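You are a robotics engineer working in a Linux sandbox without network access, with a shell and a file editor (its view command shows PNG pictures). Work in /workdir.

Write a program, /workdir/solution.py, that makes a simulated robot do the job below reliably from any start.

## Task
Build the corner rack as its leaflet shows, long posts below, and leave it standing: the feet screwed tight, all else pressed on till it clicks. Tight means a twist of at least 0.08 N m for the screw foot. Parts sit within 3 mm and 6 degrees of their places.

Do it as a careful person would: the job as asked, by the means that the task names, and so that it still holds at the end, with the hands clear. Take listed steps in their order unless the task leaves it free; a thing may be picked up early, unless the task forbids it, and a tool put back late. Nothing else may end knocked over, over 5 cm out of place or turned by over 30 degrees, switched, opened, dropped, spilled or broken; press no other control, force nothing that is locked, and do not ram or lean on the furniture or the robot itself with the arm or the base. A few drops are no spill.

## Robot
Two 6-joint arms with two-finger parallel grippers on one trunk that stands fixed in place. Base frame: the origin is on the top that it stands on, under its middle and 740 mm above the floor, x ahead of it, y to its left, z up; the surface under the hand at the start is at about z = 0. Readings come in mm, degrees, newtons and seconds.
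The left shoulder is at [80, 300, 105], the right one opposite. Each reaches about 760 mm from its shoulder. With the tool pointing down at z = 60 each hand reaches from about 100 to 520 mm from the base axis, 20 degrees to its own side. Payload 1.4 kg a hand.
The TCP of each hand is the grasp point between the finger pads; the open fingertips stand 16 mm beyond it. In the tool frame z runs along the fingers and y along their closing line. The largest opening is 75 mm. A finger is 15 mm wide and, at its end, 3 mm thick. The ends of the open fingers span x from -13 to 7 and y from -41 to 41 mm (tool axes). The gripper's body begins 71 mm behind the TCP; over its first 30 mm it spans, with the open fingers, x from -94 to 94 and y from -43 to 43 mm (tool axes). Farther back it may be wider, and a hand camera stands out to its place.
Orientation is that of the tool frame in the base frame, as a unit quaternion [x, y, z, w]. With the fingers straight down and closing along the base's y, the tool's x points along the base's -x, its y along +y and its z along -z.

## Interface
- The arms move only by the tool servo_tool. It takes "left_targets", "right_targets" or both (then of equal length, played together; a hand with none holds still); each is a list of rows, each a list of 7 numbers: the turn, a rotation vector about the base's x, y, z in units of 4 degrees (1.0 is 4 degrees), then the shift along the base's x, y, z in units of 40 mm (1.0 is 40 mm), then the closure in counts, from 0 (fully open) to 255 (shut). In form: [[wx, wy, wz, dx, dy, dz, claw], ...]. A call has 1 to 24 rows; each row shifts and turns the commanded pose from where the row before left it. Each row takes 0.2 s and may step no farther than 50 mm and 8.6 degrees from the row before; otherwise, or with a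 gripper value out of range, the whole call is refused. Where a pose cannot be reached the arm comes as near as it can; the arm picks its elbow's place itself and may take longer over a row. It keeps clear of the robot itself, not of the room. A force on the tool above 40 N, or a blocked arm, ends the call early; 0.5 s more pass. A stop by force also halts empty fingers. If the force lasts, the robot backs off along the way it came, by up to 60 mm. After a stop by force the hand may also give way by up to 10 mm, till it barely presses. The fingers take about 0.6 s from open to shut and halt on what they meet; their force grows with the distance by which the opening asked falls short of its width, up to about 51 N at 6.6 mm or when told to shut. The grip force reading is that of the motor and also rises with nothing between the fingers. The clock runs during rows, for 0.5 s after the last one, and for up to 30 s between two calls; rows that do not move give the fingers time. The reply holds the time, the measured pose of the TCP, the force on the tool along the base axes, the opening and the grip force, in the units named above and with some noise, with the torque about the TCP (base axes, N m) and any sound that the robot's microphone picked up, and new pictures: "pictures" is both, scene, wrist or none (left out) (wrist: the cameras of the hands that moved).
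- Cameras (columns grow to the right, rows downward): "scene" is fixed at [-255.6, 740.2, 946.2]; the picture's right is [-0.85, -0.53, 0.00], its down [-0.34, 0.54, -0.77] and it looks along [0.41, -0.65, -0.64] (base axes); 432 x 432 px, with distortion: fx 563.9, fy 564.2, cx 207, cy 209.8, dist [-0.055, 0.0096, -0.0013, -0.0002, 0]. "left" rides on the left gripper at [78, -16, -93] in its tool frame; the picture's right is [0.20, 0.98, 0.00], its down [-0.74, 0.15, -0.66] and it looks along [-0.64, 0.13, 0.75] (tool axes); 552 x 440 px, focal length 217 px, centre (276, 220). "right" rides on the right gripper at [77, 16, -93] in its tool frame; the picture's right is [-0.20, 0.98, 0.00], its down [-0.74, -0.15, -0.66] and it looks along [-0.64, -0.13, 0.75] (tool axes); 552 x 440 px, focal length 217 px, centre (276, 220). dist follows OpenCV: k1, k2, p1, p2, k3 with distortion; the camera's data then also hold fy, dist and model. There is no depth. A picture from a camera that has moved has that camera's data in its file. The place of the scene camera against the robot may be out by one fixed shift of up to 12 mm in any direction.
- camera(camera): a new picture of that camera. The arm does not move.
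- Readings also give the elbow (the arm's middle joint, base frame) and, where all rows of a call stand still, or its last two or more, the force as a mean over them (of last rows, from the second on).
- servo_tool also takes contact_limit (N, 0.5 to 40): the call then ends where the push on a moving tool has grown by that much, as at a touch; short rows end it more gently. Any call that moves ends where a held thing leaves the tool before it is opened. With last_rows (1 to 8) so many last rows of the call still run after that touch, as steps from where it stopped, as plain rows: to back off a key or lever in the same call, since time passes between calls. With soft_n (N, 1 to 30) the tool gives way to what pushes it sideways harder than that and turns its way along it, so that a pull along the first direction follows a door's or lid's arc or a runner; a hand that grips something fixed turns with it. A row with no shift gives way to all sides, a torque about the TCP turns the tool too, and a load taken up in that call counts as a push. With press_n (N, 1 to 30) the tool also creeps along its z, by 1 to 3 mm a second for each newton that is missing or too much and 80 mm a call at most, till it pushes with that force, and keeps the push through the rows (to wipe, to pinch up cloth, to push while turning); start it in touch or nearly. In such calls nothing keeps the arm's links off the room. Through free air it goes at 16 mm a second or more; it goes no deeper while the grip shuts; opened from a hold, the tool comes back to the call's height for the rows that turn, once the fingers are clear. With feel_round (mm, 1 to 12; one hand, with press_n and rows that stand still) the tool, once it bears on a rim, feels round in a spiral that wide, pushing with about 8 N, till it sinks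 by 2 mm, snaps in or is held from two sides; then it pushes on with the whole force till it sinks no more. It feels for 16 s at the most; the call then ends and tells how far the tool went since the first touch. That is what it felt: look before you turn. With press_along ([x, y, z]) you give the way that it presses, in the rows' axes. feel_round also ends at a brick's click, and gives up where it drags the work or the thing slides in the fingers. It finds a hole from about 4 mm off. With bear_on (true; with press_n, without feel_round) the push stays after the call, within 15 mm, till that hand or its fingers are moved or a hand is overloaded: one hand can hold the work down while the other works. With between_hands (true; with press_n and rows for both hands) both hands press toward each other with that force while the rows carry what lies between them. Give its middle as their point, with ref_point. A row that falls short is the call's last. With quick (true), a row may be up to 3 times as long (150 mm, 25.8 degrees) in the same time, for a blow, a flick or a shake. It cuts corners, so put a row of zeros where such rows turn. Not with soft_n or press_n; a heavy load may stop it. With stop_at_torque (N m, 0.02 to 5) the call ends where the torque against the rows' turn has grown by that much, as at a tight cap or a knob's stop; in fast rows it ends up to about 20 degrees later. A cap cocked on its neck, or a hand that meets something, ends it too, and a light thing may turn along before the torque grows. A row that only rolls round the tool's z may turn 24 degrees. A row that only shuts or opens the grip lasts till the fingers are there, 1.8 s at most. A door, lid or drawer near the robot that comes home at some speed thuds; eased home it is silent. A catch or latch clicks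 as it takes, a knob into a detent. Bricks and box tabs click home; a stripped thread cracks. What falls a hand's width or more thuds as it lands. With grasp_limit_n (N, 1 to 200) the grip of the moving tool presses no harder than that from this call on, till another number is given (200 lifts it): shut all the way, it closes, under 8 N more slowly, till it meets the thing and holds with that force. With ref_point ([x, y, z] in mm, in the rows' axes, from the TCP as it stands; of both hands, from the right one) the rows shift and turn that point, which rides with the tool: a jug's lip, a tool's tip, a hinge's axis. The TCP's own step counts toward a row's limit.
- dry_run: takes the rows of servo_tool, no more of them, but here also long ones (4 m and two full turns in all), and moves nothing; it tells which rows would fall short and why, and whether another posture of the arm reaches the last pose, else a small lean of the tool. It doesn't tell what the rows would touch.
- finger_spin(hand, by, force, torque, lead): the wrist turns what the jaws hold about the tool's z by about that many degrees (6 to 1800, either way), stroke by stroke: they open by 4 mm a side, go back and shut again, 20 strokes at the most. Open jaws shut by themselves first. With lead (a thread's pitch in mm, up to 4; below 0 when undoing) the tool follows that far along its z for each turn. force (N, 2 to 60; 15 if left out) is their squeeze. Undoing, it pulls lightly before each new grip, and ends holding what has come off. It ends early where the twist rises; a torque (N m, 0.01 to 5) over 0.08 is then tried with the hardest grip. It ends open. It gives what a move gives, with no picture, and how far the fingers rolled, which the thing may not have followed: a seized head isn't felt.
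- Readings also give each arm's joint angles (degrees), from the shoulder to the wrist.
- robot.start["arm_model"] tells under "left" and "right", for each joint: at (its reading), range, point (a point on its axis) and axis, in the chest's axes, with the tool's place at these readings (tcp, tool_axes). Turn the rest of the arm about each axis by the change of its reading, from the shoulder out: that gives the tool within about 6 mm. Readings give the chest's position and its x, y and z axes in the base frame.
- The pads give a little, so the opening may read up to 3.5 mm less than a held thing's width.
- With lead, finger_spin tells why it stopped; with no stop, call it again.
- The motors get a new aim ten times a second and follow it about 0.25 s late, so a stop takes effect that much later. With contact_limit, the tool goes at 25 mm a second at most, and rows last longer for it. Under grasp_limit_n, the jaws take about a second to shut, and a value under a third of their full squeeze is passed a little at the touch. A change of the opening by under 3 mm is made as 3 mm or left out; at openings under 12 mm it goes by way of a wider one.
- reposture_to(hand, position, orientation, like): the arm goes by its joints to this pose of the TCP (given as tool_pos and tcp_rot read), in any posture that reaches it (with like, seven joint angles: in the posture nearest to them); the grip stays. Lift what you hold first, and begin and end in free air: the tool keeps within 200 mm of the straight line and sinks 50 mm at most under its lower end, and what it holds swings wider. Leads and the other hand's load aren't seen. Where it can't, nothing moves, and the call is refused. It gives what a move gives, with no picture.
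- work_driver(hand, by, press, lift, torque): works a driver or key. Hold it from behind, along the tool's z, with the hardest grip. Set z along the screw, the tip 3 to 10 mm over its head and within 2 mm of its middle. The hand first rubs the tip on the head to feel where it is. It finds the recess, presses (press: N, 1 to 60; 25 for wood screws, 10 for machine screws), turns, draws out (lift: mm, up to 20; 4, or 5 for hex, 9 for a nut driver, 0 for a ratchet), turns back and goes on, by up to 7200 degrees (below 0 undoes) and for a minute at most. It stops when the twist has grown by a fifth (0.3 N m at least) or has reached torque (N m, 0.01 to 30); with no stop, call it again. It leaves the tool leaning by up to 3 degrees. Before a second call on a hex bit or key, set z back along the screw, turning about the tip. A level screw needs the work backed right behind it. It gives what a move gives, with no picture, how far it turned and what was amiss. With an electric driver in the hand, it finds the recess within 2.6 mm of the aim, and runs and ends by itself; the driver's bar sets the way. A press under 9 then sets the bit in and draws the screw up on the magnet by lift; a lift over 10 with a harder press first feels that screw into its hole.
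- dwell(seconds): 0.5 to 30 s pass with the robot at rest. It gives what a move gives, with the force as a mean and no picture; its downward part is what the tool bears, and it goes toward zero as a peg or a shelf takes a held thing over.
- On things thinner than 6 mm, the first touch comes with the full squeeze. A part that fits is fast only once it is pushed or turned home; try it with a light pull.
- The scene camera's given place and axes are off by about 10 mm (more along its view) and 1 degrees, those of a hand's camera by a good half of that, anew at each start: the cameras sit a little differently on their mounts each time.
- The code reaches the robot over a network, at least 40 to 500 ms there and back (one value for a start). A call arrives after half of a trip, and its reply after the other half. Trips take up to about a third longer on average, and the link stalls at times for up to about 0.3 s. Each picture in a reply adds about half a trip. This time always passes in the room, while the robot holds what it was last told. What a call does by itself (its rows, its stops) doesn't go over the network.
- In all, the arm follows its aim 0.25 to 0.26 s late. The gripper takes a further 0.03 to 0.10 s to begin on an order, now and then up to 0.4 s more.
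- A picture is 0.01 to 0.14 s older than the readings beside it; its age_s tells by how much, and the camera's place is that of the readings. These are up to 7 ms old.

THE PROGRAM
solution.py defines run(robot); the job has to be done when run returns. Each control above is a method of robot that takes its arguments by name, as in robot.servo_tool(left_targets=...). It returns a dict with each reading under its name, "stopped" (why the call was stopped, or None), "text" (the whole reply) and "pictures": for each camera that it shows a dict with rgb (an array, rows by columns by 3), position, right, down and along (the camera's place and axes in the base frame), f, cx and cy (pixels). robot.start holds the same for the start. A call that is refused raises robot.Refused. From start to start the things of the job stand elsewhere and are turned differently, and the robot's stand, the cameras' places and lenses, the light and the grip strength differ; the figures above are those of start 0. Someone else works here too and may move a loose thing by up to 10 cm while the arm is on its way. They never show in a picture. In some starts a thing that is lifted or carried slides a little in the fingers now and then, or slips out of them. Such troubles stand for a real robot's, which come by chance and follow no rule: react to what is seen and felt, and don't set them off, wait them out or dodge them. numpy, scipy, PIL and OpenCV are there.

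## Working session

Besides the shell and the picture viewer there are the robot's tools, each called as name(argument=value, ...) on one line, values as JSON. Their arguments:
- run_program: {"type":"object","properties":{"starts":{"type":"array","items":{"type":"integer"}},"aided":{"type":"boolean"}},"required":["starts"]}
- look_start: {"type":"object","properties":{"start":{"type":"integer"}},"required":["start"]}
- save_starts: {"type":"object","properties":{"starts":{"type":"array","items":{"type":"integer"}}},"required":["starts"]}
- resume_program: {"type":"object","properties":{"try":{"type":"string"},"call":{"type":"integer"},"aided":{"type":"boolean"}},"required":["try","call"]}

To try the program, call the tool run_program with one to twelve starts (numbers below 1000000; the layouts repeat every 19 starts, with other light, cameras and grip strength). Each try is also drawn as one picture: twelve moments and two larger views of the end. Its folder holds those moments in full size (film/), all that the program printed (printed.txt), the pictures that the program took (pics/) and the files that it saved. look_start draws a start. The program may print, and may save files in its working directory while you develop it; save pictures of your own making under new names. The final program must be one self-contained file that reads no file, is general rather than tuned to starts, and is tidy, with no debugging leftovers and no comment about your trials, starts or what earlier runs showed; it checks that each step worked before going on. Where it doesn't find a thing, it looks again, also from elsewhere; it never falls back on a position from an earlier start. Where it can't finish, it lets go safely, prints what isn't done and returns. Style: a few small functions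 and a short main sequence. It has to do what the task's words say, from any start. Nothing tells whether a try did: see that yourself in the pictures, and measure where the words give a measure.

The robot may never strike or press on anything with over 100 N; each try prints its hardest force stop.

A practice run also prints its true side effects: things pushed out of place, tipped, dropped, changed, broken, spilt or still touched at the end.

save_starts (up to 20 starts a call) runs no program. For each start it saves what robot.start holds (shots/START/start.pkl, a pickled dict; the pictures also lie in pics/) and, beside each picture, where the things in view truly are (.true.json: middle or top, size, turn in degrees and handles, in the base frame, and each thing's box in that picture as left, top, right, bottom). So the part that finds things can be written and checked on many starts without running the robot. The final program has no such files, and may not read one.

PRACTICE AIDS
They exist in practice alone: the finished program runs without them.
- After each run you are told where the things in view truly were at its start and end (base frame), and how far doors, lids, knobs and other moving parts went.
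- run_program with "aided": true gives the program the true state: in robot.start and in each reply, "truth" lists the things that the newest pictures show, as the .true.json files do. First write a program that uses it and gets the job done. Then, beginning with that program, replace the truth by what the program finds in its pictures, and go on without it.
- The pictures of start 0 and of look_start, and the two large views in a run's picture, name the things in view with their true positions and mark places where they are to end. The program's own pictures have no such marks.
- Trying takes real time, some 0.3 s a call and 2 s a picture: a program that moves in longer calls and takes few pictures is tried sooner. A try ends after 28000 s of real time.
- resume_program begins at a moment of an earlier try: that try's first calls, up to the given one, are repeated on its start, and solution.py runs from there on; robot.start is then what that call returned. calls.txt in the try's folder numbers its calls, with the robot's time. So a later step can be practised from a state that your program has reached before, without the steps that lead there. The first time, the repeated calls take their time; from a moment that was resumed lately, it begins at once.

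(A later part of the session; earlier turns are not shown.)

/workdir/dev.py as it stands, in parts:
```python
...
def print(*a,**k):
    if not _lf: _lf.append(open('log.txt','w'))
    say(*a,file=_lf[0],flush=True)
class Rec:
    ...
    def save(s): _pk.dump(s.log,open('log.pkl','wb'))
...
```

View /workdir/o.png

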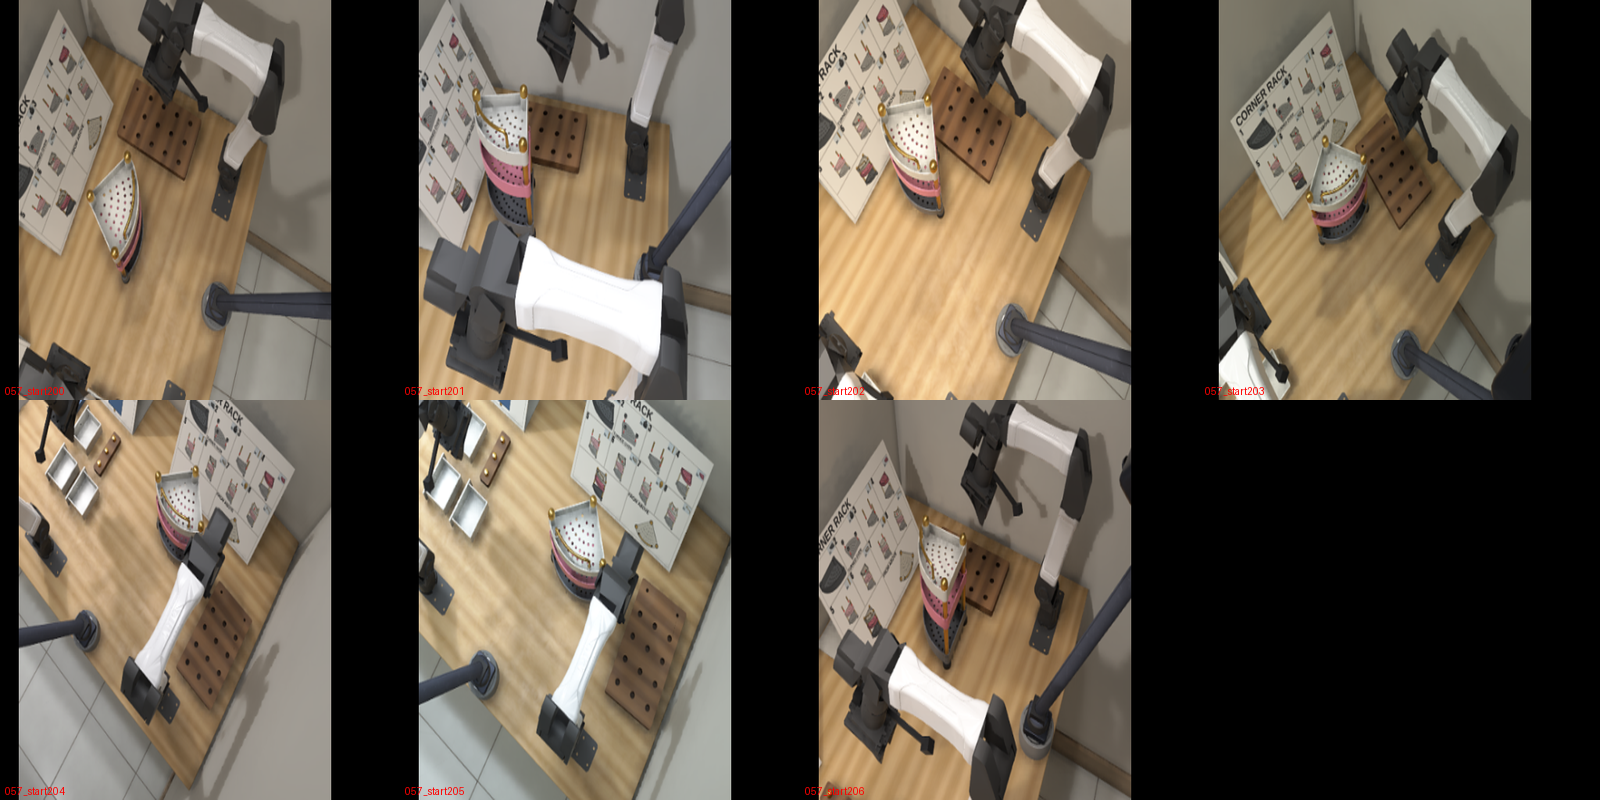

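run_program(starts=[207,208,209,210,211,212,213])

```text
start 207: the program ran to its end; ended at 2609 s after 1153 calls; force stops 0; side effects: none; picture: runs/058_start207/film.png
truly, at the start (base frame, mm): grey corner tray middle [374.0, -182.0, 15.0], turned 94.0 degrees; screw foot middle [220.0, -334.0, 23.0], turned -93.0 degrees; screw foot middle [217.0, -390.0, 23.0], turned -93.0 degrees; screw foot middle [214.0, -446.0, 23.0], turned -93.0 degrees; long post middle [388.0, -343.0, 59.0], turned -93.0 degrees; long post middle [385.0, -399.0, 59.0], turned -93.0 degrees; long post middle [382.0, -455.0, 59.0], turned -93.0 degrees; pink corner tray middle [166.0, -28.0, 15.0], turned -81.0 degrees; short post middle [332.0, -340.0, 43.0], turned -93.0 degrees; short post middle [329.0, -396.0, 43.0], turned -93.0 degrees; short post middle [326.0, -452.0, 43.0], turned -93.0 degrees; white corner tray middle [430.0, 121.0, 15.0], turned -87.0 degrees; post finial middle [187.0, -211.0, 11.0], turned 61.0 degrees; post finial middle [545.0, -493.0, 11.0], turned -96.0 degrees; post finial middle [344.0, -537.0, 11.0], turned 73.0 degrees; guard rail middle [436.0, -402.0, 30.0], turned -93.0 degrees
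truly, at the end (base frame, mm): grey corner tray middle [379.0, -142.0, 31.0], turned -75.0 degrees; screw foot middle [377.0, -236.0, 14.0], turned 172.0 degrees; long post middle [377.0, -236.0, 86.0], turned -60.0 degrees; long post middle [329.0, -61.0, 86.0], turned -60.0 degrees; pink corner tray middle [379.0, -142.0, 141.0], turned -75.0 degrees; short post middle [329.0, -62.0, 180.0], turned -28.0 degrees; short post middle [377.0, -236.0, 180.0], turned -75.0 degrees; white corner tray middle [379.0, -142.0, 220.0], turned -75.0 degrees; post finial middle [440.0, -125.0, 239.0], turned 112.0 degrees; post finial middle [329.0, -62.0, 239.0], turned 104.0 degrees; post finial middle [377.0, -236.0, 239.0], turned -74.0 degrees; guard rail middle [325.0, -157.0, 246.0], turned -75.0 degrees; drawer knob middle [380.0, 270.0, 20.0], turned -90.0 degrees; little drawer middle [270.0, 264.0, 19.0], turned -180.0 degrees; little drawer middle [270.0, 386.0, 19.0], turned -180.0 degrees; post block middle [322.0, -396.0, 11.0], turned -93.0 degrees
the grey tray is not where it was; trying again
The rack stands: the feet are tight and all else has clicked home.

start 208: the program ran to its end; ended at 2083 s after 1008 calls; force stops 0; side effects: none; picture: runs/058_start208/film.png
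truly, at the start (base frame, mm): grey corner tray middle [380.0, -83.0, 15.0], turned 90.0 degrees; screw foot middle [270.0, -254.0, 23.0], turned -90.0 degrees; screw foot middle [270.0, -310.0, 23.0], turned -90.0 degrees; screw foot middle [270.0, -366.0, 23.0], turned -90.0 degrees; long post middle [438.0, -254.0, 59.0], turned -90.0 degrees; long post middle [438.0, -310.0, 59.0], turned -90.0 degrees; long post middle [438.0, -366.0, 59.0], turned -90.0 degrees; pink corner tray middle [172.0, 114.0, 15.0], turned -171.0 degrees; short post middle [382.0, -254.0, 43.0], turned -90.0 degrees; short post middle [382.0, -310.0, 43.0], turned -90.0 degrees; short post middle [382.0, -366.0, 43.0], turned -90.0 degrees; white corner tray middle [469.0, 160.0, 15.0], turned -90.0 degrees; post finial middle [211.0, -350.0, 11.0], turned 107.0 degrees; post finial middle [215.0, -248.0, 11.0], turned 154.0 degrees; post finial middle [464.0, -215.0, 10.0], turned 89.0 degrees; guard rail middle [512.0, -382.0, 4.0], turned 44.0 degrees
truly, at the end (base frame, mm): grey corner tray middle [301.0, -78.0, 31.0], turned 165.0 degrees; screw foot middle [396.0, -75.0, 14.0], turned -54.0 degrees; screw foot middle [221.0, -28.0, 14.0], turned 146.0 degrees; long post middle [285.0, -139.0, 86.0], turned -15.0 degrees; long post middle [221.0, -28.0, 86.0], turned 15.0 degrees; long post middle [396.0, -75.0, 86.0], turned -60.0 degrees; pink corner tray middle [301.0, -78.0, 141.0], turned 165.0 degrees; short post middle [396.0, -75.0, 180.0], turned -16.0 degrees; short post middle [221.0, -28.0, 180.0], turned -29.0 degrees; white corner tray middle [302.0, -78.0, 220.0], turned 165.0 degrees; post finial middle [221.0, -28.0, 239.0], turned 89.0 degrees; post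 finial middle [285.0, -139.0, 239.0], turned -174.0 degrees; post finial middle [396.0, -75.0, 239.0], turned -108.0 degrees; guard rail middle [316.0, -24.0, 246.0], turned 165.0 degrees; post block middle [375.0, -310.0, 11.0], turned -90.0 degrees; drawer knob middle [380.0, 370.0, 20.0], turned -90.0 degrees
the guard rail is not where it was; trying again
The rack stands: the feet are tight and all else has clicked home.

start 209: the program ran to its end; ended at 3796 s after 1502 calls; force stops 0; side effects: none; picture: runs/058_start209/film.png
truly, at the start (base frame, mm): grey corner tray middle [407.0, -135.0, 15.0], turned 70.0 degrees; screw foot middle [270.0, -304.0, 23.0], turned -90.0 degrees; screw foot middle [270.0, -360.0, 23.0], turned -90.0 degrees; screw foot middle [270.0, -416.0, 23.0], turned -90.0 degrees; long post middle [438.0, -304.0, 59.0], turned -90.0 degrees; long post middle [438.0, -360.0, 59.0], turned -90.0 degrees; long post middle [438.0, -416.0, 59.0], turned -90.0 degrees; pink corner tray middle [267.0, 128.0, 15.0], turned -95.0 degrees; short post middle [382.0, -304.0, 43.0], turned -90.0 degrees; short post middle [382.0, -360.0, 43.0], turned -90.0 degrees; short post middle [382.0, -416.0, 43.0], turned -90.0 degrees; white corner tray middle [461.0, 124.0, 15.0], turned -92.0 degrees; post finial middle [545.0, -390.0, 11.0], turned 137.0 degrees; post finial middle [199.0, -200.0, 11.0], turned -10.0 degrees; guard rail middle [451.0, -480.0, 4.0], turned 177.0 degrees; drawer knob middle [380.0, 320.0, 20.0], turned -90.0 degrees
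truly, at the end (base frame, mm): grey corner tray middle [368.0, -119.0, 61.0], turned -151.0 degrees; screw foot middle [429.0, -61.0, 15.0], turned -109.0 degrees; screw foot middle [324.0, -134.0, 15.0], turned -131.0 degrees; screw foot middle [317.0, -124.0, 142.0], turned -155.0 degrees; long post middle [364.0, -193.0, 21.0], turned -141.0 degrees; long post middle [358.0, -184.0, 149.0], turned 33.0 degrees; long post middle [470.0, -121.0, 21.0], turned -126.0 degrees; pink corner tray middle [430.0, -210.0, 71.0], turned -151.0 degrees; short post middle [417.0, -270.0, 30.0], turned -55.0 degrees; short post middle [411.0, -261.0, 157.0], turned 26.0 degrees; white corner tray middle [474.0, -274.0, 78.0], turned -151.0 degrees; post finial middle [260.0, 90.0, 10.0], turned 108.0 degrees; post finial middle [450.0, -318.0, 35.0], turned -149.0 degrees; post finial middle [444.0, -309.0, 162.0], turned 35.0 degrees; guard rail middle [451.0, -480.0, 4.0], turned 177.0 degrees; drawer knob middle [380.0, 320.0, 20.0], turned -90.0 degrees
the finial is not where it was; trying again
the white tray is not where it was; trying again
the white tray is not where it was; trying again
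the white tray is not where it was; trying again
the white tray is not where it was; trying again
the white tray is not where it was; trying again
the white tray is not where it was; trying again
the white tray is not where it was; trying again
the white tray is not where it was; trying again
the white tray is not where it was; trying again
the white tray is not where it was; trying again
the white tray is not where it was; trying again
Stopping, as the white tray is not where it was. Not done: finial, guard rail.

start 210: the program ran to its end; ended at 4127 s after 1538 calls; force stops 0; side effects: none; picture: runs/058_start210/film.png
truly, at the start (base frame, mm): grey corner tray middle [314.0, -177.0, 15.0], turned 96.0 degrees; screw foot middle [209.0, -363.0, 23.0], turned -97.0 degrees; screw foot middle [202.0, -419.0, 23.0], turned -97.0 degrees; screw foot middle [195.0, -474.0, 23.0], turned -97.0 degrees; long post middle [376.0, -383.0, 59.0], turned -97.0 degrees; long post middle [369.0, -439.0, 59.0], turned -97.0 degrees; long post middle [362.0, -495.0, 59.0], turned -97.0 degrees; pink corner tray middle [175.0, 57.0, 15.0], turned -92.0 degrees; short post middle [320.0, -377.0, 43.0], turned -97.0 degrees; short post middle [313.0, -432.0, 43.0], turned -97.0 degrees; short post middle [307.0, -488.0, 43.0], turned -97.0 degrees; white corner tray middle [404.0, 62.0, 15.0], turned 96.0 degrees; post finial middle [451.0, -352.0, 11.0], turned 156.0 degrees; post finial middle [148.0, -428.0, 11.0], turned 129.0 degrees; post finial middle [544.0, -459.0, 11.0], turned -67.0 degrees; guard rail middle [451.0, -183.0, 4.0], turned 65.0 degrees
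truly, at the end (base frame, mm): grey corner tray middle [298.0, -118.0, 31.0], turned 133.0 degrees; screw foot middle [380.0, -165.0, 14.0], turned -92.0 degrees; screw foot middle [252.0, -162.0, 14.0], turned -63.0 degrees; screw foot middle [256.0, -34.0, 14.0], turned 20.0 degrees; long post middle [252.0, -162.0, 86.0], turned -47.0 degrees; long post middle [256.0, -34.0, 86.0], turned -1.0 degrees; long post middle [380.0, -165.0, 86.0], turned 58.0 degrees; pink corner tray middle [298.0, -118.0, 141.0], turned 133.0 degrees; short post middle [252.0, -161.0, 181.0], turned -61.0 degrees; short post middle [256.0, -34.0, 180.0], turned -32.0 degrees; short post middle [380.0, -165.0, 180.0], turned 58.0 degrees; white corner tray middle [298.0, -118.0, 220.0], turned 133.0 degrees; post finial middle [256.0, -34.0, 239.0], turned 111.0 degrees; post finial middle [252.0, -161.0, 239.0], turned -160.0 degrees; post finial middle [596.0, -417.0, 11.0], turned 46.0 degrees; guard rail middle [451.0, -183.0, 4.0], turned 65.0 degrees
the finial is not where it was; trying again
the finial is nowhere to be seen; trying again
the finial is nowhere to be seen; trying again
the finial is nowhere to be seen; trying again
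the finial is nowhere to be seen; trying again
the fingers cannot get round the finial; trying again
the finial is nowhere to be seen; trying again
the finial is nowhere to be seen; trying again
the finial is nowhere to be seen; trying again
the finial is nowhere to be seen; trying again
the finial is nowhere to be seen; trying again
Stopping, as the finial is nowhere to be seen. Not done: finial, guard rail.

start 211: the program ran to its end; ended at 2383 s after 1032 calls; force stops 0; side effects: none; picture: runs/058_start211/film.png
truly, at the start (base frame, mm): grey corner tray middle [365.0, -65.0, 15.0], turned 86.0 degrees; screw foot middle [270.0, -254.0, 23.0], turned -90.0 degrees; screw foot middle [270.0, -310.0, 23.0], turned -90.0 degrees; screw foot middle [270.0, -366.0, 23.0], turned -90.0 degrees; long post middle [438.0, -254.0, 59.0], turned -90.0 degrees; long post middle [438.0, -310.0, 59.0], turned -90.0 degrees; long post middle [438.0, -366.0, 59.0], turned -90.0 degrees; pink corner tray middle [209.0, 153.0, 15.0], turned 168.0 degrees; short post middle [382.0, -254.0, 43.0], turned -90.0 degrees; short post middle [382.0, -310.0, 43.0], turned -90.0 degrees; short post middle [382.0, -366.0, 43.0], turned -90.0 degrees; white corner tray middle [447.0, 186.0, 15.0], turned -101.0 degrees; post finial middle [215.0, -210.0, 11.0], turned 80.0 degrees; post finial middle [244.0, -46.0, 11.0], turned 124.0 degrees; post finial middle [322.0, -437.0, 11.0], turned -102.0 degrees; guard rail middle [515.0, -363.0, 15.0], turned -144.0 degrees
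truly, at the end (base frame, mm): grey corner tray middle [422.0, -79.0, 31.0], turned 149.0 degrees; screw foot middle [514.0, -101.0, 14.0], turned -79.0 degrees; screw foot middle [390.0, -133.0, 14.0], turned -114.0 degrees; screw foot middle [358.0, -9.0, 14.0], turned 79.0 degrees; long post middle [390.0, -133.0, 86.0], turned -46.0 degrees; long post middle [358.0, -9.0, 86.0], turned -46.0 degrees; long post middle [514.0, -101.0, 86.0], turned -76.0 degrees; pink corner tray middle [422.0, -79.0, 141.0], turned 149.0 degrees; short post middle [390.0, -133.0, 181.0], turned -31.0 degrees; short post middle [358.0, -9.0, 180.0], turned -31.0 degrees; short post middle [514.0, -101.0, 180.0], turned 30.0 degrees; white corner tray middle [422.0, -79.0, 220.0], turned 149.0 degrees; post finial middle [358.0, -9.0, 239.0], turned -153.0 degrees; post finial middle [390.0, -133.0, 239.0], turned -115.0 degrees; post finial middle [514.0, -101.0, 239.0], turned -51.0 degrees; guard rail middle [450.0, -30.0, 246.0], turned 149.0 degrees
The rack stands: the feet are tight and all else has clicked home.

start 212: the program ran to its end; ended at 2278 s after 1058 calls; force stops 0; side effects: none; picture: runs/058_start212/film.png
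truly, at the start (base frame, mm): grey corner tray middle [298.0, -189.0, 15.0], turned 91.0 degrees; screw foot middle [270.0, -354.0, 23.0], turned -90.0 degrees; screw foot middle [270.0, -410.0, 23.0], turned -90.0 degrees; screw foot middle [270.0, -466.0, 23.0], turned -90.0 degrees; long post middle [438.0, -354.0, 59.0], turned -90.0 degrees; long post middle [438.0, -410.0, 59.0], turned -90.0 degrees; long post middle [438.0, -466.0, 59.0], turned -90.0 degrees; pink corner tray middle [173.0, 56.0, 15.0], turned 74.0 degrees; short post middle [382.0, -354.0, 43.0], turned -90.0 degrees; short post middle [382.0, -410.0, 43.0], turned -90.0 degrees; short post middle [382.0, -466.0, 43.0], turned -90.0 degrees; white corner tray middle [406.0, 85.0, 15.0], turned -99.0 degrees; post finial middle [495.0, -222.0, 11.0], turned 76.0 degrees; post finial middle [197.0, -414.0, 11.0], turned 58.0 degrees; post finial middle [302.0, -522.0, 11.0], turned -54.0 degrees; guard rail middle [489.0, -410.0, 30.0], turned -90.0 degrees
truly, at the end (base frame, mm): grey corner tray middle [318.0, -140.0, 31.0], turned -62.0 degrees; screw foot middle [251.0, -73.0, 14.0], turned 100.0 degrees; screw foot middle [374.0, -110.0, 14.0], turned 102.0 degrees; screw foot middle [336.0, -233.0, 14.0], turned 149.0 degrees; long post middle [374.0, -110.0, 86.0], turned -32.0 degrees; long post middle [336.0, -233.0, 86.0], turned -121.0 degrees; long post middle [251.0, -73.0, 86.0], turned 14.0 degrees; pink corner tray middle [318.0, -140.0, 141.0], turned -62.0 degrees; short post middle [374.0, -110.0, 181.0], turned -32.0 degrees; short post middle [337.0, -233.0, 180.0], turned -76.0 degrees; short post middle [251.0, -73.0, 180.0], turned -31.0 degrees; white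 corner tray middle [318.0, -140.0, 220.0], turned -62.0 degrees; post finial middle [337.0, -233.0, 239.0], turned -130.0 degrees; post finial middle [373.0, -110.0, 239.0], turned 85.0 degrees; post finial middle [251.0, -73.0, 239.0], turned -161.0 degrees; guard rail middle [268.0, -167.0, 246.0], turned -62.0 degrees
The rack stands: the feet are tight and all else has clicked home.

start 213: the program ran to its end; ended at 2305 s after 1062 calls; force stops 0; side effects: none; picture: runs/058_start213/film.png
truly, at the start (base frame, mm): grey corner tray middle [351.0, -95.0, 15.0], turned 91.0 degrees; screw foot middle [270.0, -254.0, 23.0], turned -90.0 degrees; screw foot middle [270.0, -310.0, 23.0], turned -90.0 degrees; screw foot middle [270.0, -366.0, 23.0], turned -90.0 degrees; long post middle [438.0, -254.0, 59.0], turned -90.0 degrees; long post middle [438.0, -310.0, 59.0], turned -90.0 degrees; long post middle [438.0, -366.0, 59.0], turned -90.0 degrees; pink corner tray middle [208.0, 146.0, 15.0], turned 88.0 degrees; short post middle [382.0, -254.0, 43.0], turned -90.0 degrees; short post middle [382.0, -310.0, 43.0], turned -90.0 degrees; short post middle [382.0, -366.0, 43.0], turned -90.0 degrees; white corner tray middle [448.0, 135.0, 15.0], turned -89.0 degrees; post finial middle [326.0, -366.0, 25.0], turned -50.0 degrees; post finial middle [209.0, -212.0, 11.0], turned 162.0 degrees; post finial middle [277.0, -422.0, 11.0], turned 161.0 degrees; guard rail middle [493.0, -101.0, 4.0], turned -105.0 degrees
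truly, at the end (base frame, mm): grey corner tray middle [277.0, -80.0, 31.0], turned 164.0 degrees; screw foot middle [372.0, -78.0, 14.0], turned -52.0 degrees; screw foot middle [198.0, -29.0, 14.0], turned 1.0 degrees; long post middle [198.0, -29.0, 86.0], turned 15.0 degrees; long post middle [372.0, -78.0, 86.0], turned -75.0 degrees; pink corner tray middle [277.0, -80.0, 141.0], turned 164.0 degrees; short post middle [372.0, -78.0, 180.0], turned -31.0 degrees; short post middle [198.0, -29.0, 180.0], turned -30.0 degrees; white corner tray middle [277.0, -80.0, 220.0], turned 164.0 degrees; post finial middle [260.0, -141.0, 239.0], turned 72.0 degrees; post finial middle [198.0, -29.0, 239.0], turned 93.0 degrees; post finial middle [372.0, -78.0, 239.0], turned 136.0 degrees; guard rail middle [292.0, -26.0, 246.0], turned 164.0 degrees; post block middle [375.0, -310.0, 11.0], turned -90.0 degrees; little drawer middle [270.0, 364.0, 19.0], turned -180.0 degrees; knob block middle [430.0, 370.0, 9.0], turned -90.0 degrees
the guard rail is not where it was; trying again
the pink tray is not where it was; trying again
The rack stands: the feet are tight and all else has clicked home.
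```

```bash
cd /workdir; cmp solution.py final_v1.py; ls runs/058_start209/film; ls runs/058_start209/pics | wc -l; ls runs/058_start209/pics | tail -4; cat runs/058_start209/printed.txt | head -3; tail -3 runs/058_start209/calls.txt; ls runs/058_start210/film; cat runs/058_start209/pics/$(ls runs/058_start209/pics | grep json | tail -1) | head -c 700
```

```text
00_0s.png
01_78s.png
02_165s.png
03_330s.png
04_656s.png
05_1014s.png
06_1249s.png
07_1709s.png
08_2336s.png
09_3038s.png
10_3371s.png
11_3796s.png
484
988_left.json
988_left.png
993_left.json
993_left.png
the finial is not where it was; trying again
the white tray is not where it was; trying again
the white tray is not where it was; trying again
1500 3791.7 s servo_tool
1501 3792.2 s camera
1502 3795.4 s servo_tool
00_0s.png
01_74s.png
02_202s.png
03_394s.png
04_764s.png
05_1066s.png
06_1317s.png
07_1801s.png
08_2496s.png
09_3079s.png
10_3622s.png
11_4127s.png
{"position": [238.8, 78.0, 170.6], "right": [-0.4333, 0.9011, -0.0178], "down": [0.8302, 0.4067, 0.3812], "along": [0.3507, 0.1504, -0.9243], "f": 217.0, "cx": 276.0, "cy": 220.0, "age_s": 0.042}
```

View /workdir/runs/058_start209/film.png

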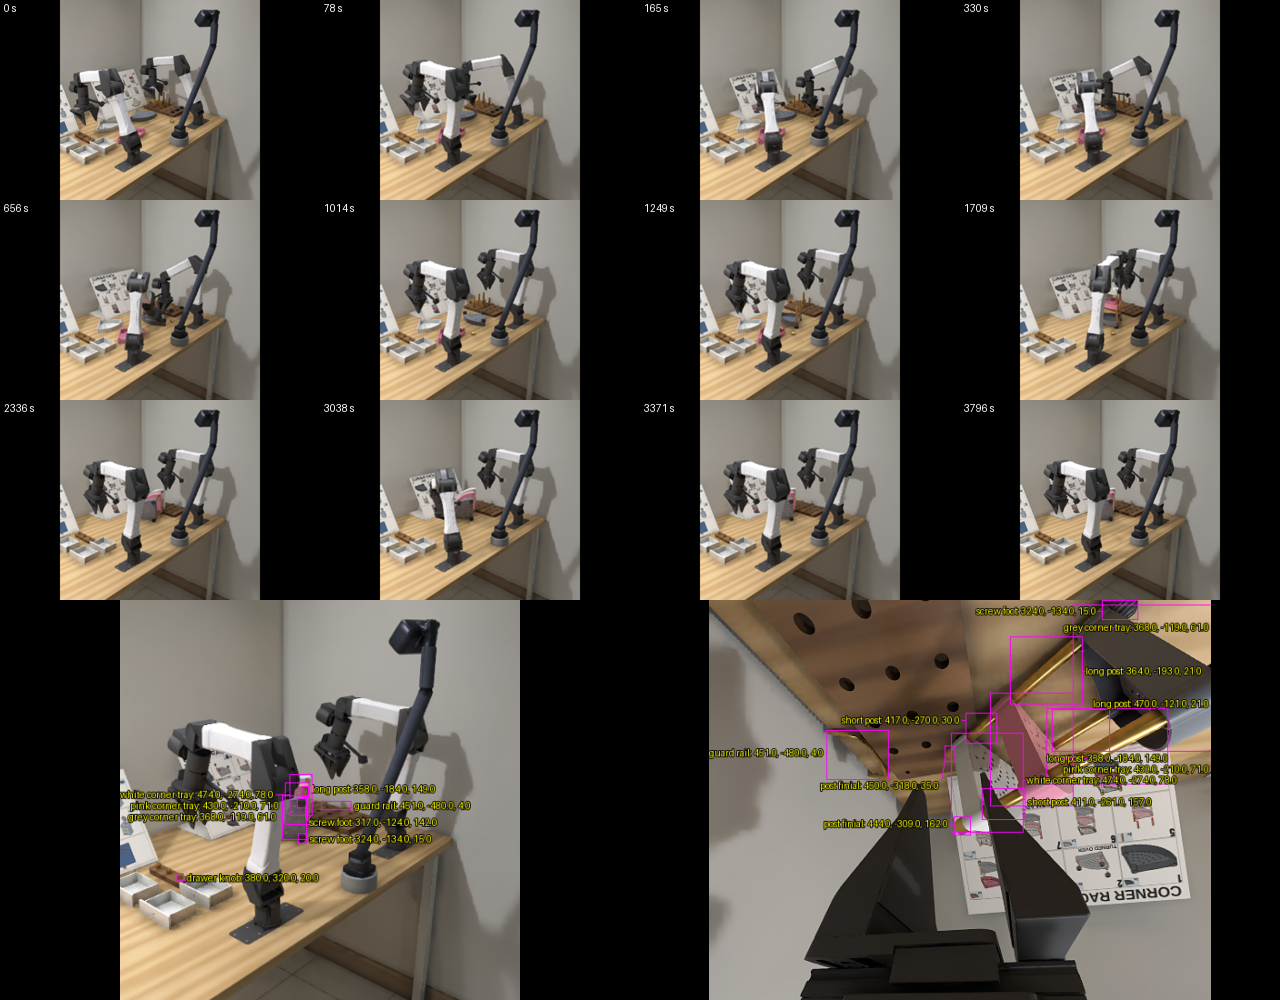

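View /workdir/runs/058_start210/film.png

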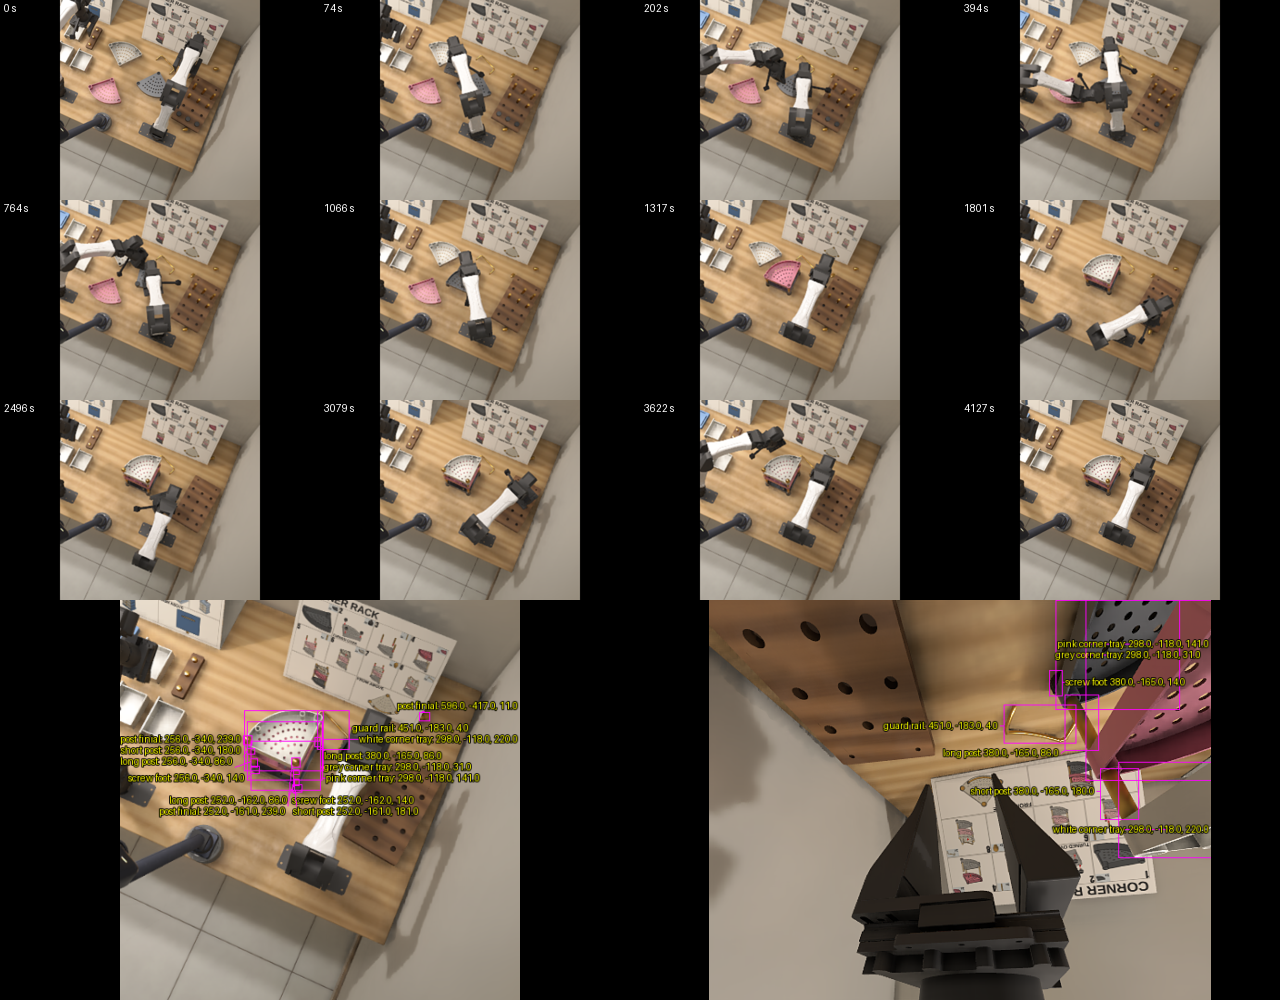

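```bash
cd /workdir && cat > sheet.py <<'E'
import sys,glob,re,json,os
from PIL import Image,ImageDraw
d,t0,t1=sys.argv[1],float(sys.argv[2]),float(sys.argv[3]); w=int(sys.argv[4]) if len(sys.argv)>4 else 200
T={int(l.split()[0]):float(l.split()[1]) for l in open(f'runs/{d}/calls.txt') if re.match(r'\d',l)}
fs=sorted((int(os.path.basename(f).split('_')[0]),f) for f in glob.glob(f'runs/{d}/pics/*.png'))
fs=[(k,f) for k,f in fs if k in T and t0<=T[k]<=t1]
h=w*440//552; n=1600//w
W=Image.new('RGB',(n*w,h*((len(fs)+n-1)//n)))
for i,(k,f) in enumerate(fs):
    im=Image.open(f).convert('RGB').rotate(180).resize((w,h),Image.LANCZOS); ImageDraw.Draw(im).text((2,2),'%d %s %.0fs'%(k,f.split('_')[-1][0],T[k]),fill=(0,255,0)); W.paste(im,(i%n*w,i//n*h))
W.save('o.png'); print(len(fs))
E
python3 sheet.py 058_start209 1800 2330 200
```

```text
22
```

View /workdir/o.png

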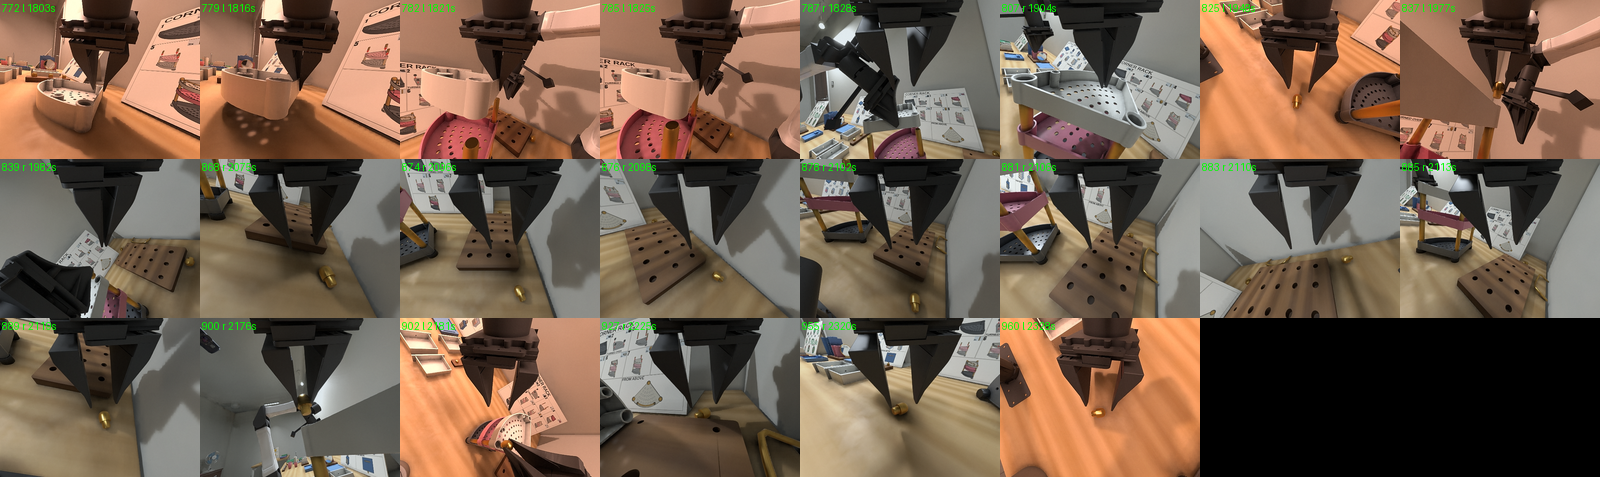

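```bash
cd /workdir && awk '$1>=888 && $1<=928 {printf "%s %s %s | ", $1,$2,substr($4,1,3)}' runs/058_start209/calls.txt; cd runs/058_start209/pics; for f in 889_right 900_right 902_left 927_right; do echo; cat $f.json | cut -c1-170; done; cd /workdir; python3 - <<'E'
from PIL import Image
W=Image.new('RGB',(552*3,440))
for i,f in enumerate(('900_right','902_left','927_right')): W.paste(Image.open(f'runs/058_start209/pics/{f}.png').rotate(180),(552*i,0))
W.save('o.png')
E
sed -n 150,214p src/b_shapes.py
```

```text
888 2118.1 ser | 889 2118.7 cam | 890 2127.3 ser | 891 2129.7 ser | 892 2161.4 ser | 893 2165.1 ser | 894 2165.6 cam | 895 2168.0 ser | 896 2169.5 ser | 897 2171.7 ser | 898 2173.1 ser | 899 2174.5 ser | 900 2175.9 ser | 901 2178.2 ser | 902 2180.9 ser | 903 2183.7 ser | 904 2185.6 ser | 905 2187.2 ser | 906 2188.7 ser | 907 2190.1 ser | 908 2191.4 ser | 909 2192.7 ser | 910 2194.2 ser | 911 2195.9 ser | 912 2197.4 ser | 913 2199.0 ser | 914 2200.5 ser | 915 2202.1 ser | 916 2203.7 ser | 917 2205.4 ser | 918 2207.0 ser | 919 2208.3 ser | 920 2210.2 ser | 921 2212.2 ser | 922 2212.6 cam | 923 2217.1 ser | 924 2219.1 ser | 925 2222.0 ser | 926 2222.5 cam | 927 2224.9 ser | 928 2226.2 ser | 
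{"position": [126.9, -419.4, 159.0], "right": [-0.1227, 0.9859, -0.1141], "down": [0.8126, 0.1658, 0.5588], "along": [0.5698, -0.0242, -0.8214], "f": 217.0, "cx": 276.0, 

{"position": [204.9, -184.6, 216.1], "right": [-0.9807, -0.0038, 0.1957], "down": [0.1676, -0.5328, 0.8294], "along": [0.1012, 0.8463, 0.5231], "f": 217.0, "cx": 276.0, "

{"position": [136.0, 36.2, 407.9], "right": [-0.5528, 0.5545, -0.622], "down": [0.4363, 0.8286, 0.3509], "along": [0.71, -0.0775, -0.7], "f": 217.0, "cx": 276.0, "cy": 22

{"position": [414.4, -436.3, 95.5], "right": [-0.2546, 0.9596, 0.1204], "down": [0.3299, -0.0308, 0.9435], "along": [0.9091, 0.28, -0.3087], "f": 217.0, "cx": 276.0, "cy"
# A finger's frame is the tool's, moved out to its pad; it is given for the finger on the +y side.
FINGER_LAYERS = [box((-8, 6), (0, 3), [17]), box((-26, 6), (0, 7), [0]), box((-46, 7), (0, 14), [-20]),
                 box((-68, 8), (0, 30), [-37]), box((-100, 10), (0, 30), [-50, -65])]
FINGERS = {sign: Shape([np.vstack(pair) * [1, sign, 1] for pair in zip(FINGER_LAYERS, FINGER_LAYERS[1:])], [4, 7, 10, 15])
           for sign in (1, -1)}


def fingers_at(tool, opening):
    return [(FINGERS[s], tool @ shift(y=s * opening / 2)) for s in (1, -1)]


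SHADE = Shape([box((-20, 14), (-16, 16), (-40, 6))], 16)  # between the fingers a part is too dark to show its outline
PALM = Shape([box((-95, 14), (-46, 46), (-85, -62))], 16)
FINGERTIP, OPEN = np.array([4.8, 39.7, 17.2]), 75.0
CAMERAS = {name: Shape([box((68, 102), (y - 16, y + 16), (-124, -90)), box((-16, 75), (y - 14, y + 14), (-130, -100))], 16)
           for name, y in (("left", -16), ("right", 16))}
GRIP_MOTOR = Shape([barrel((30, -180), (30, -85), centre=(-44, 0))[::2]], 20)
SIDE_MOTOR = Shape([box((-84, 32), (-32, 32), (-34, 32))], 24)
LINKS = [Shape([barrel((50, -25), (50, UPPER_ARM + 20))[::2]], 28),
         Shape([np.vstack([box((-90, 40), (-40, 40), (-48, 30)), barrel((36, FOREARM + 20))[::2]]), box((-12, 12), (-96, 96), (-12, 12))], 28),
         Shape([barrel((34, -25), (34, 50))[::2]], 28)]


class Part:
    """A thing on the table, in the rack or in a hand; its pose is kept relative to what carries it."""

    def __init__(self, name, shape, T):
        self.name, self.shape, self.carrier, self.offset = name, shape, None, T
        self.lost = self.fast = False
        self.origin, self.seat, self.grip, self.turned = T, None, None, 0

    @property
    def fitted(self):
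        return self.seat is not None

    @property
    def pose(self):
        return self.offset if self.carrier is None else self.carrier.pose @ self.offset

    @pose.setter
    def pose(self, T):
        self.offset = T if self.carrier is None else inv(self.carrier.pose) @ T

    @property
    def middle(self):
        return spot(self.pose, self.shape.middle)

    @property
    def root(self):
        """The part itself, or the lowest tray that it is fast with."""
        return self.carrier.root if self.fast else self

    def shift_to(self, T):
        """Puts the part at a pose, together with all that it is fast with."""
        self.root.pose = T @ inv(self.pose) @ self.root.pose

    def rides_on(self, carrier):
        return self is carrier or self.carrier is carrier or isinstance(self.carrier, Part) and self.carrier.rides_on(carrier)

    def fit(self, tray, seat, fast=False):
        self.carrier, self.offset, self.seat, self.fast = tray, seat, seat, fast

    def hand_to(self, carrier):
        T, self.carrier = self.pose, carrier
        self.pose = T
```

View /workdir/o.png

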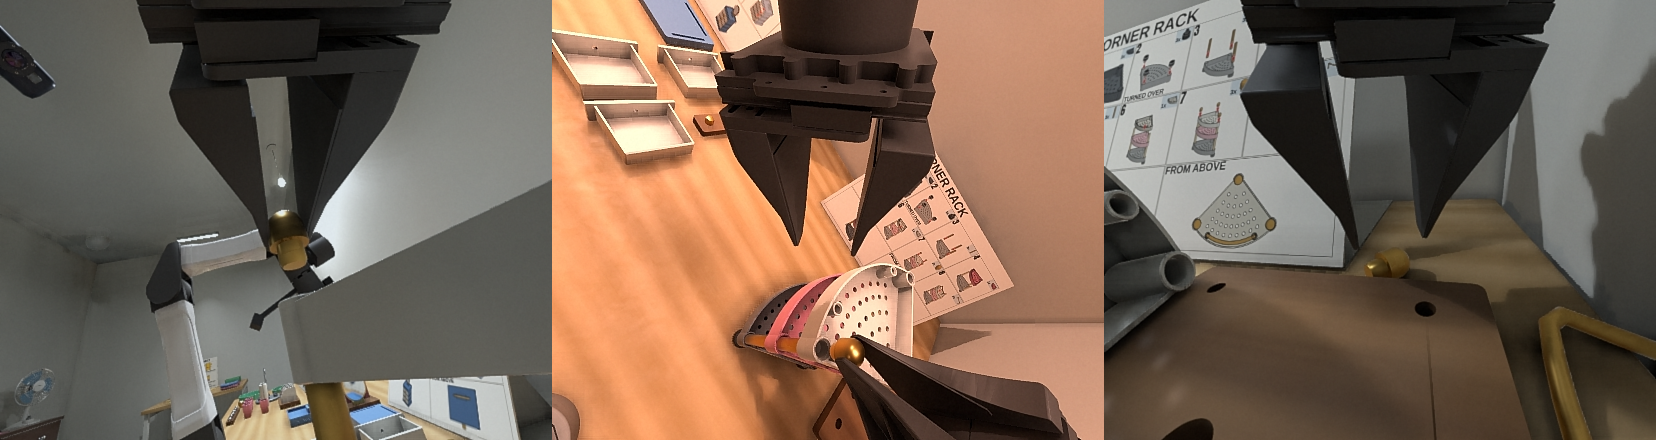

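```bash
cd /workdir && python3 - <<'E'
import glob,os,re
for d in ('058_start209','058_start210'):
    C=[l.split() for l in open(f'runs/{d}/calls.txt') if re.match(r'\d',l)]
    cams=[(int(c[0]),float(c[1])) for c in C if c[3]=='camera']
    pics=sorted(int(os.path.basename(f).split('_')[0]) for f in glob.glob(f'runs/{d}/pics/*.png'))
    pics=[p for p in pics if p>0]
    print(d,len(cams),len(pics),cams[:2],pics[:2],cams[-1],pics[-1])
    if '209' in d: print([(p,*c) for p,c in zip(pics,cams) if 820<p<1000])
E
head -3 runs/058_start209/calls.txt; awk '$1>=828 && $1<=890 {printf "%s %s %s | ", $1,$2,substr($4,1,1)}' runs/058_start209/calls.txt
```

```text
058_start209 239 239 [(4, 6.0), (6, 8.8)] [5, 7] (1501, 3792.2) 1578
[(825, 763, 1777.2), (837, 774, 1805.0), (839, 776, 1808.5), (868, 804, 1898.9), (874, 810, 1910.7), (876, 812, 1913.8), (878, 814, 1917.9), (881, 817, 1924.1), (883, 819, 1929.4), (885, 821, 1935.2), (889, 825, 1948.2), (900, 836, 1972.6), (902, 838, 1977.0), (927, 862, 2062.6), (955, 889, 2118.7), (960, 894, 2165.6), (988, 922, 2212.6), (993, 926, 2222.5)]
058_start210 367 367 [(4, 5.6), (6, 8.3)] [5, 7] (1537, 4122.1) 1616
1 1.4 s servo_tool
2 3.0 s servo_tool
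3 5.5 s servo_tool
828 1953.2 s | 829 1955.7 s | 830 1957.2 s | 831 1959.6 s | 832 1962.1 s | 833 1968.9 s | 834 1970.6 s | 835 1972.1 s | 836 1972.6 c | 837 1976.6 s | 838 1977.0 c | 839 1982.0 s | 840 1983.9 s | 841 1985.7 s | 842 1987.0 s | 843 1988.9 s | 844 1990.5 s | 845 1992.0 s | 846 1993.7 s | 847 1995.2 s | 848 1996.9 s | 849 1998.5 s | 850 2003.5 s | 851 2008.5 s | 852 2009.8 s | 853 2011.6 s | 854 2013.6 s | 855 2015.0 s | 856 2016.6 s | 857 2018.9 s | 858 2025.4 s | 859 2026.8 s | 860 2058.4 s | 861 2062.1 s | 862 2062.6 c | 863 2065.0 s | 864 2066.4 s | 865 2067.7 s | 866 2069.9 s | 867 2072.3 s | 868 2074.9 s | 869 2083.6 s | 870 2088.9 s | 871 2091.1 s | 872 2092.6 s | 873 2094.1 s | 874 2095.5 s | 875 2097.0 s | 876 2098.5 s | 877 2099.9 s | 878 2101.5 s | 879 2103.1 s | 880 2104.8 s | 881 2106.4 s | 882 2107.9 s | 883 2109.5 s | 884 2111.1 s | 885 2112.8 s | 886 2114.3 s | 887 2116.2 s | 888 2118.1 s | 889 2118.7 c | 890 2127.3 s | 
```

save_starts(starts=[209,210])

```text
shots/209: start.pkl, pics/000_scene.true.json, pics/000_right.true.json, pics/000_left.true.json
shots/210: start.pkl, pics/000_scene.true.json, pics/000_right.true.json, pics/000_left.true.json
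```

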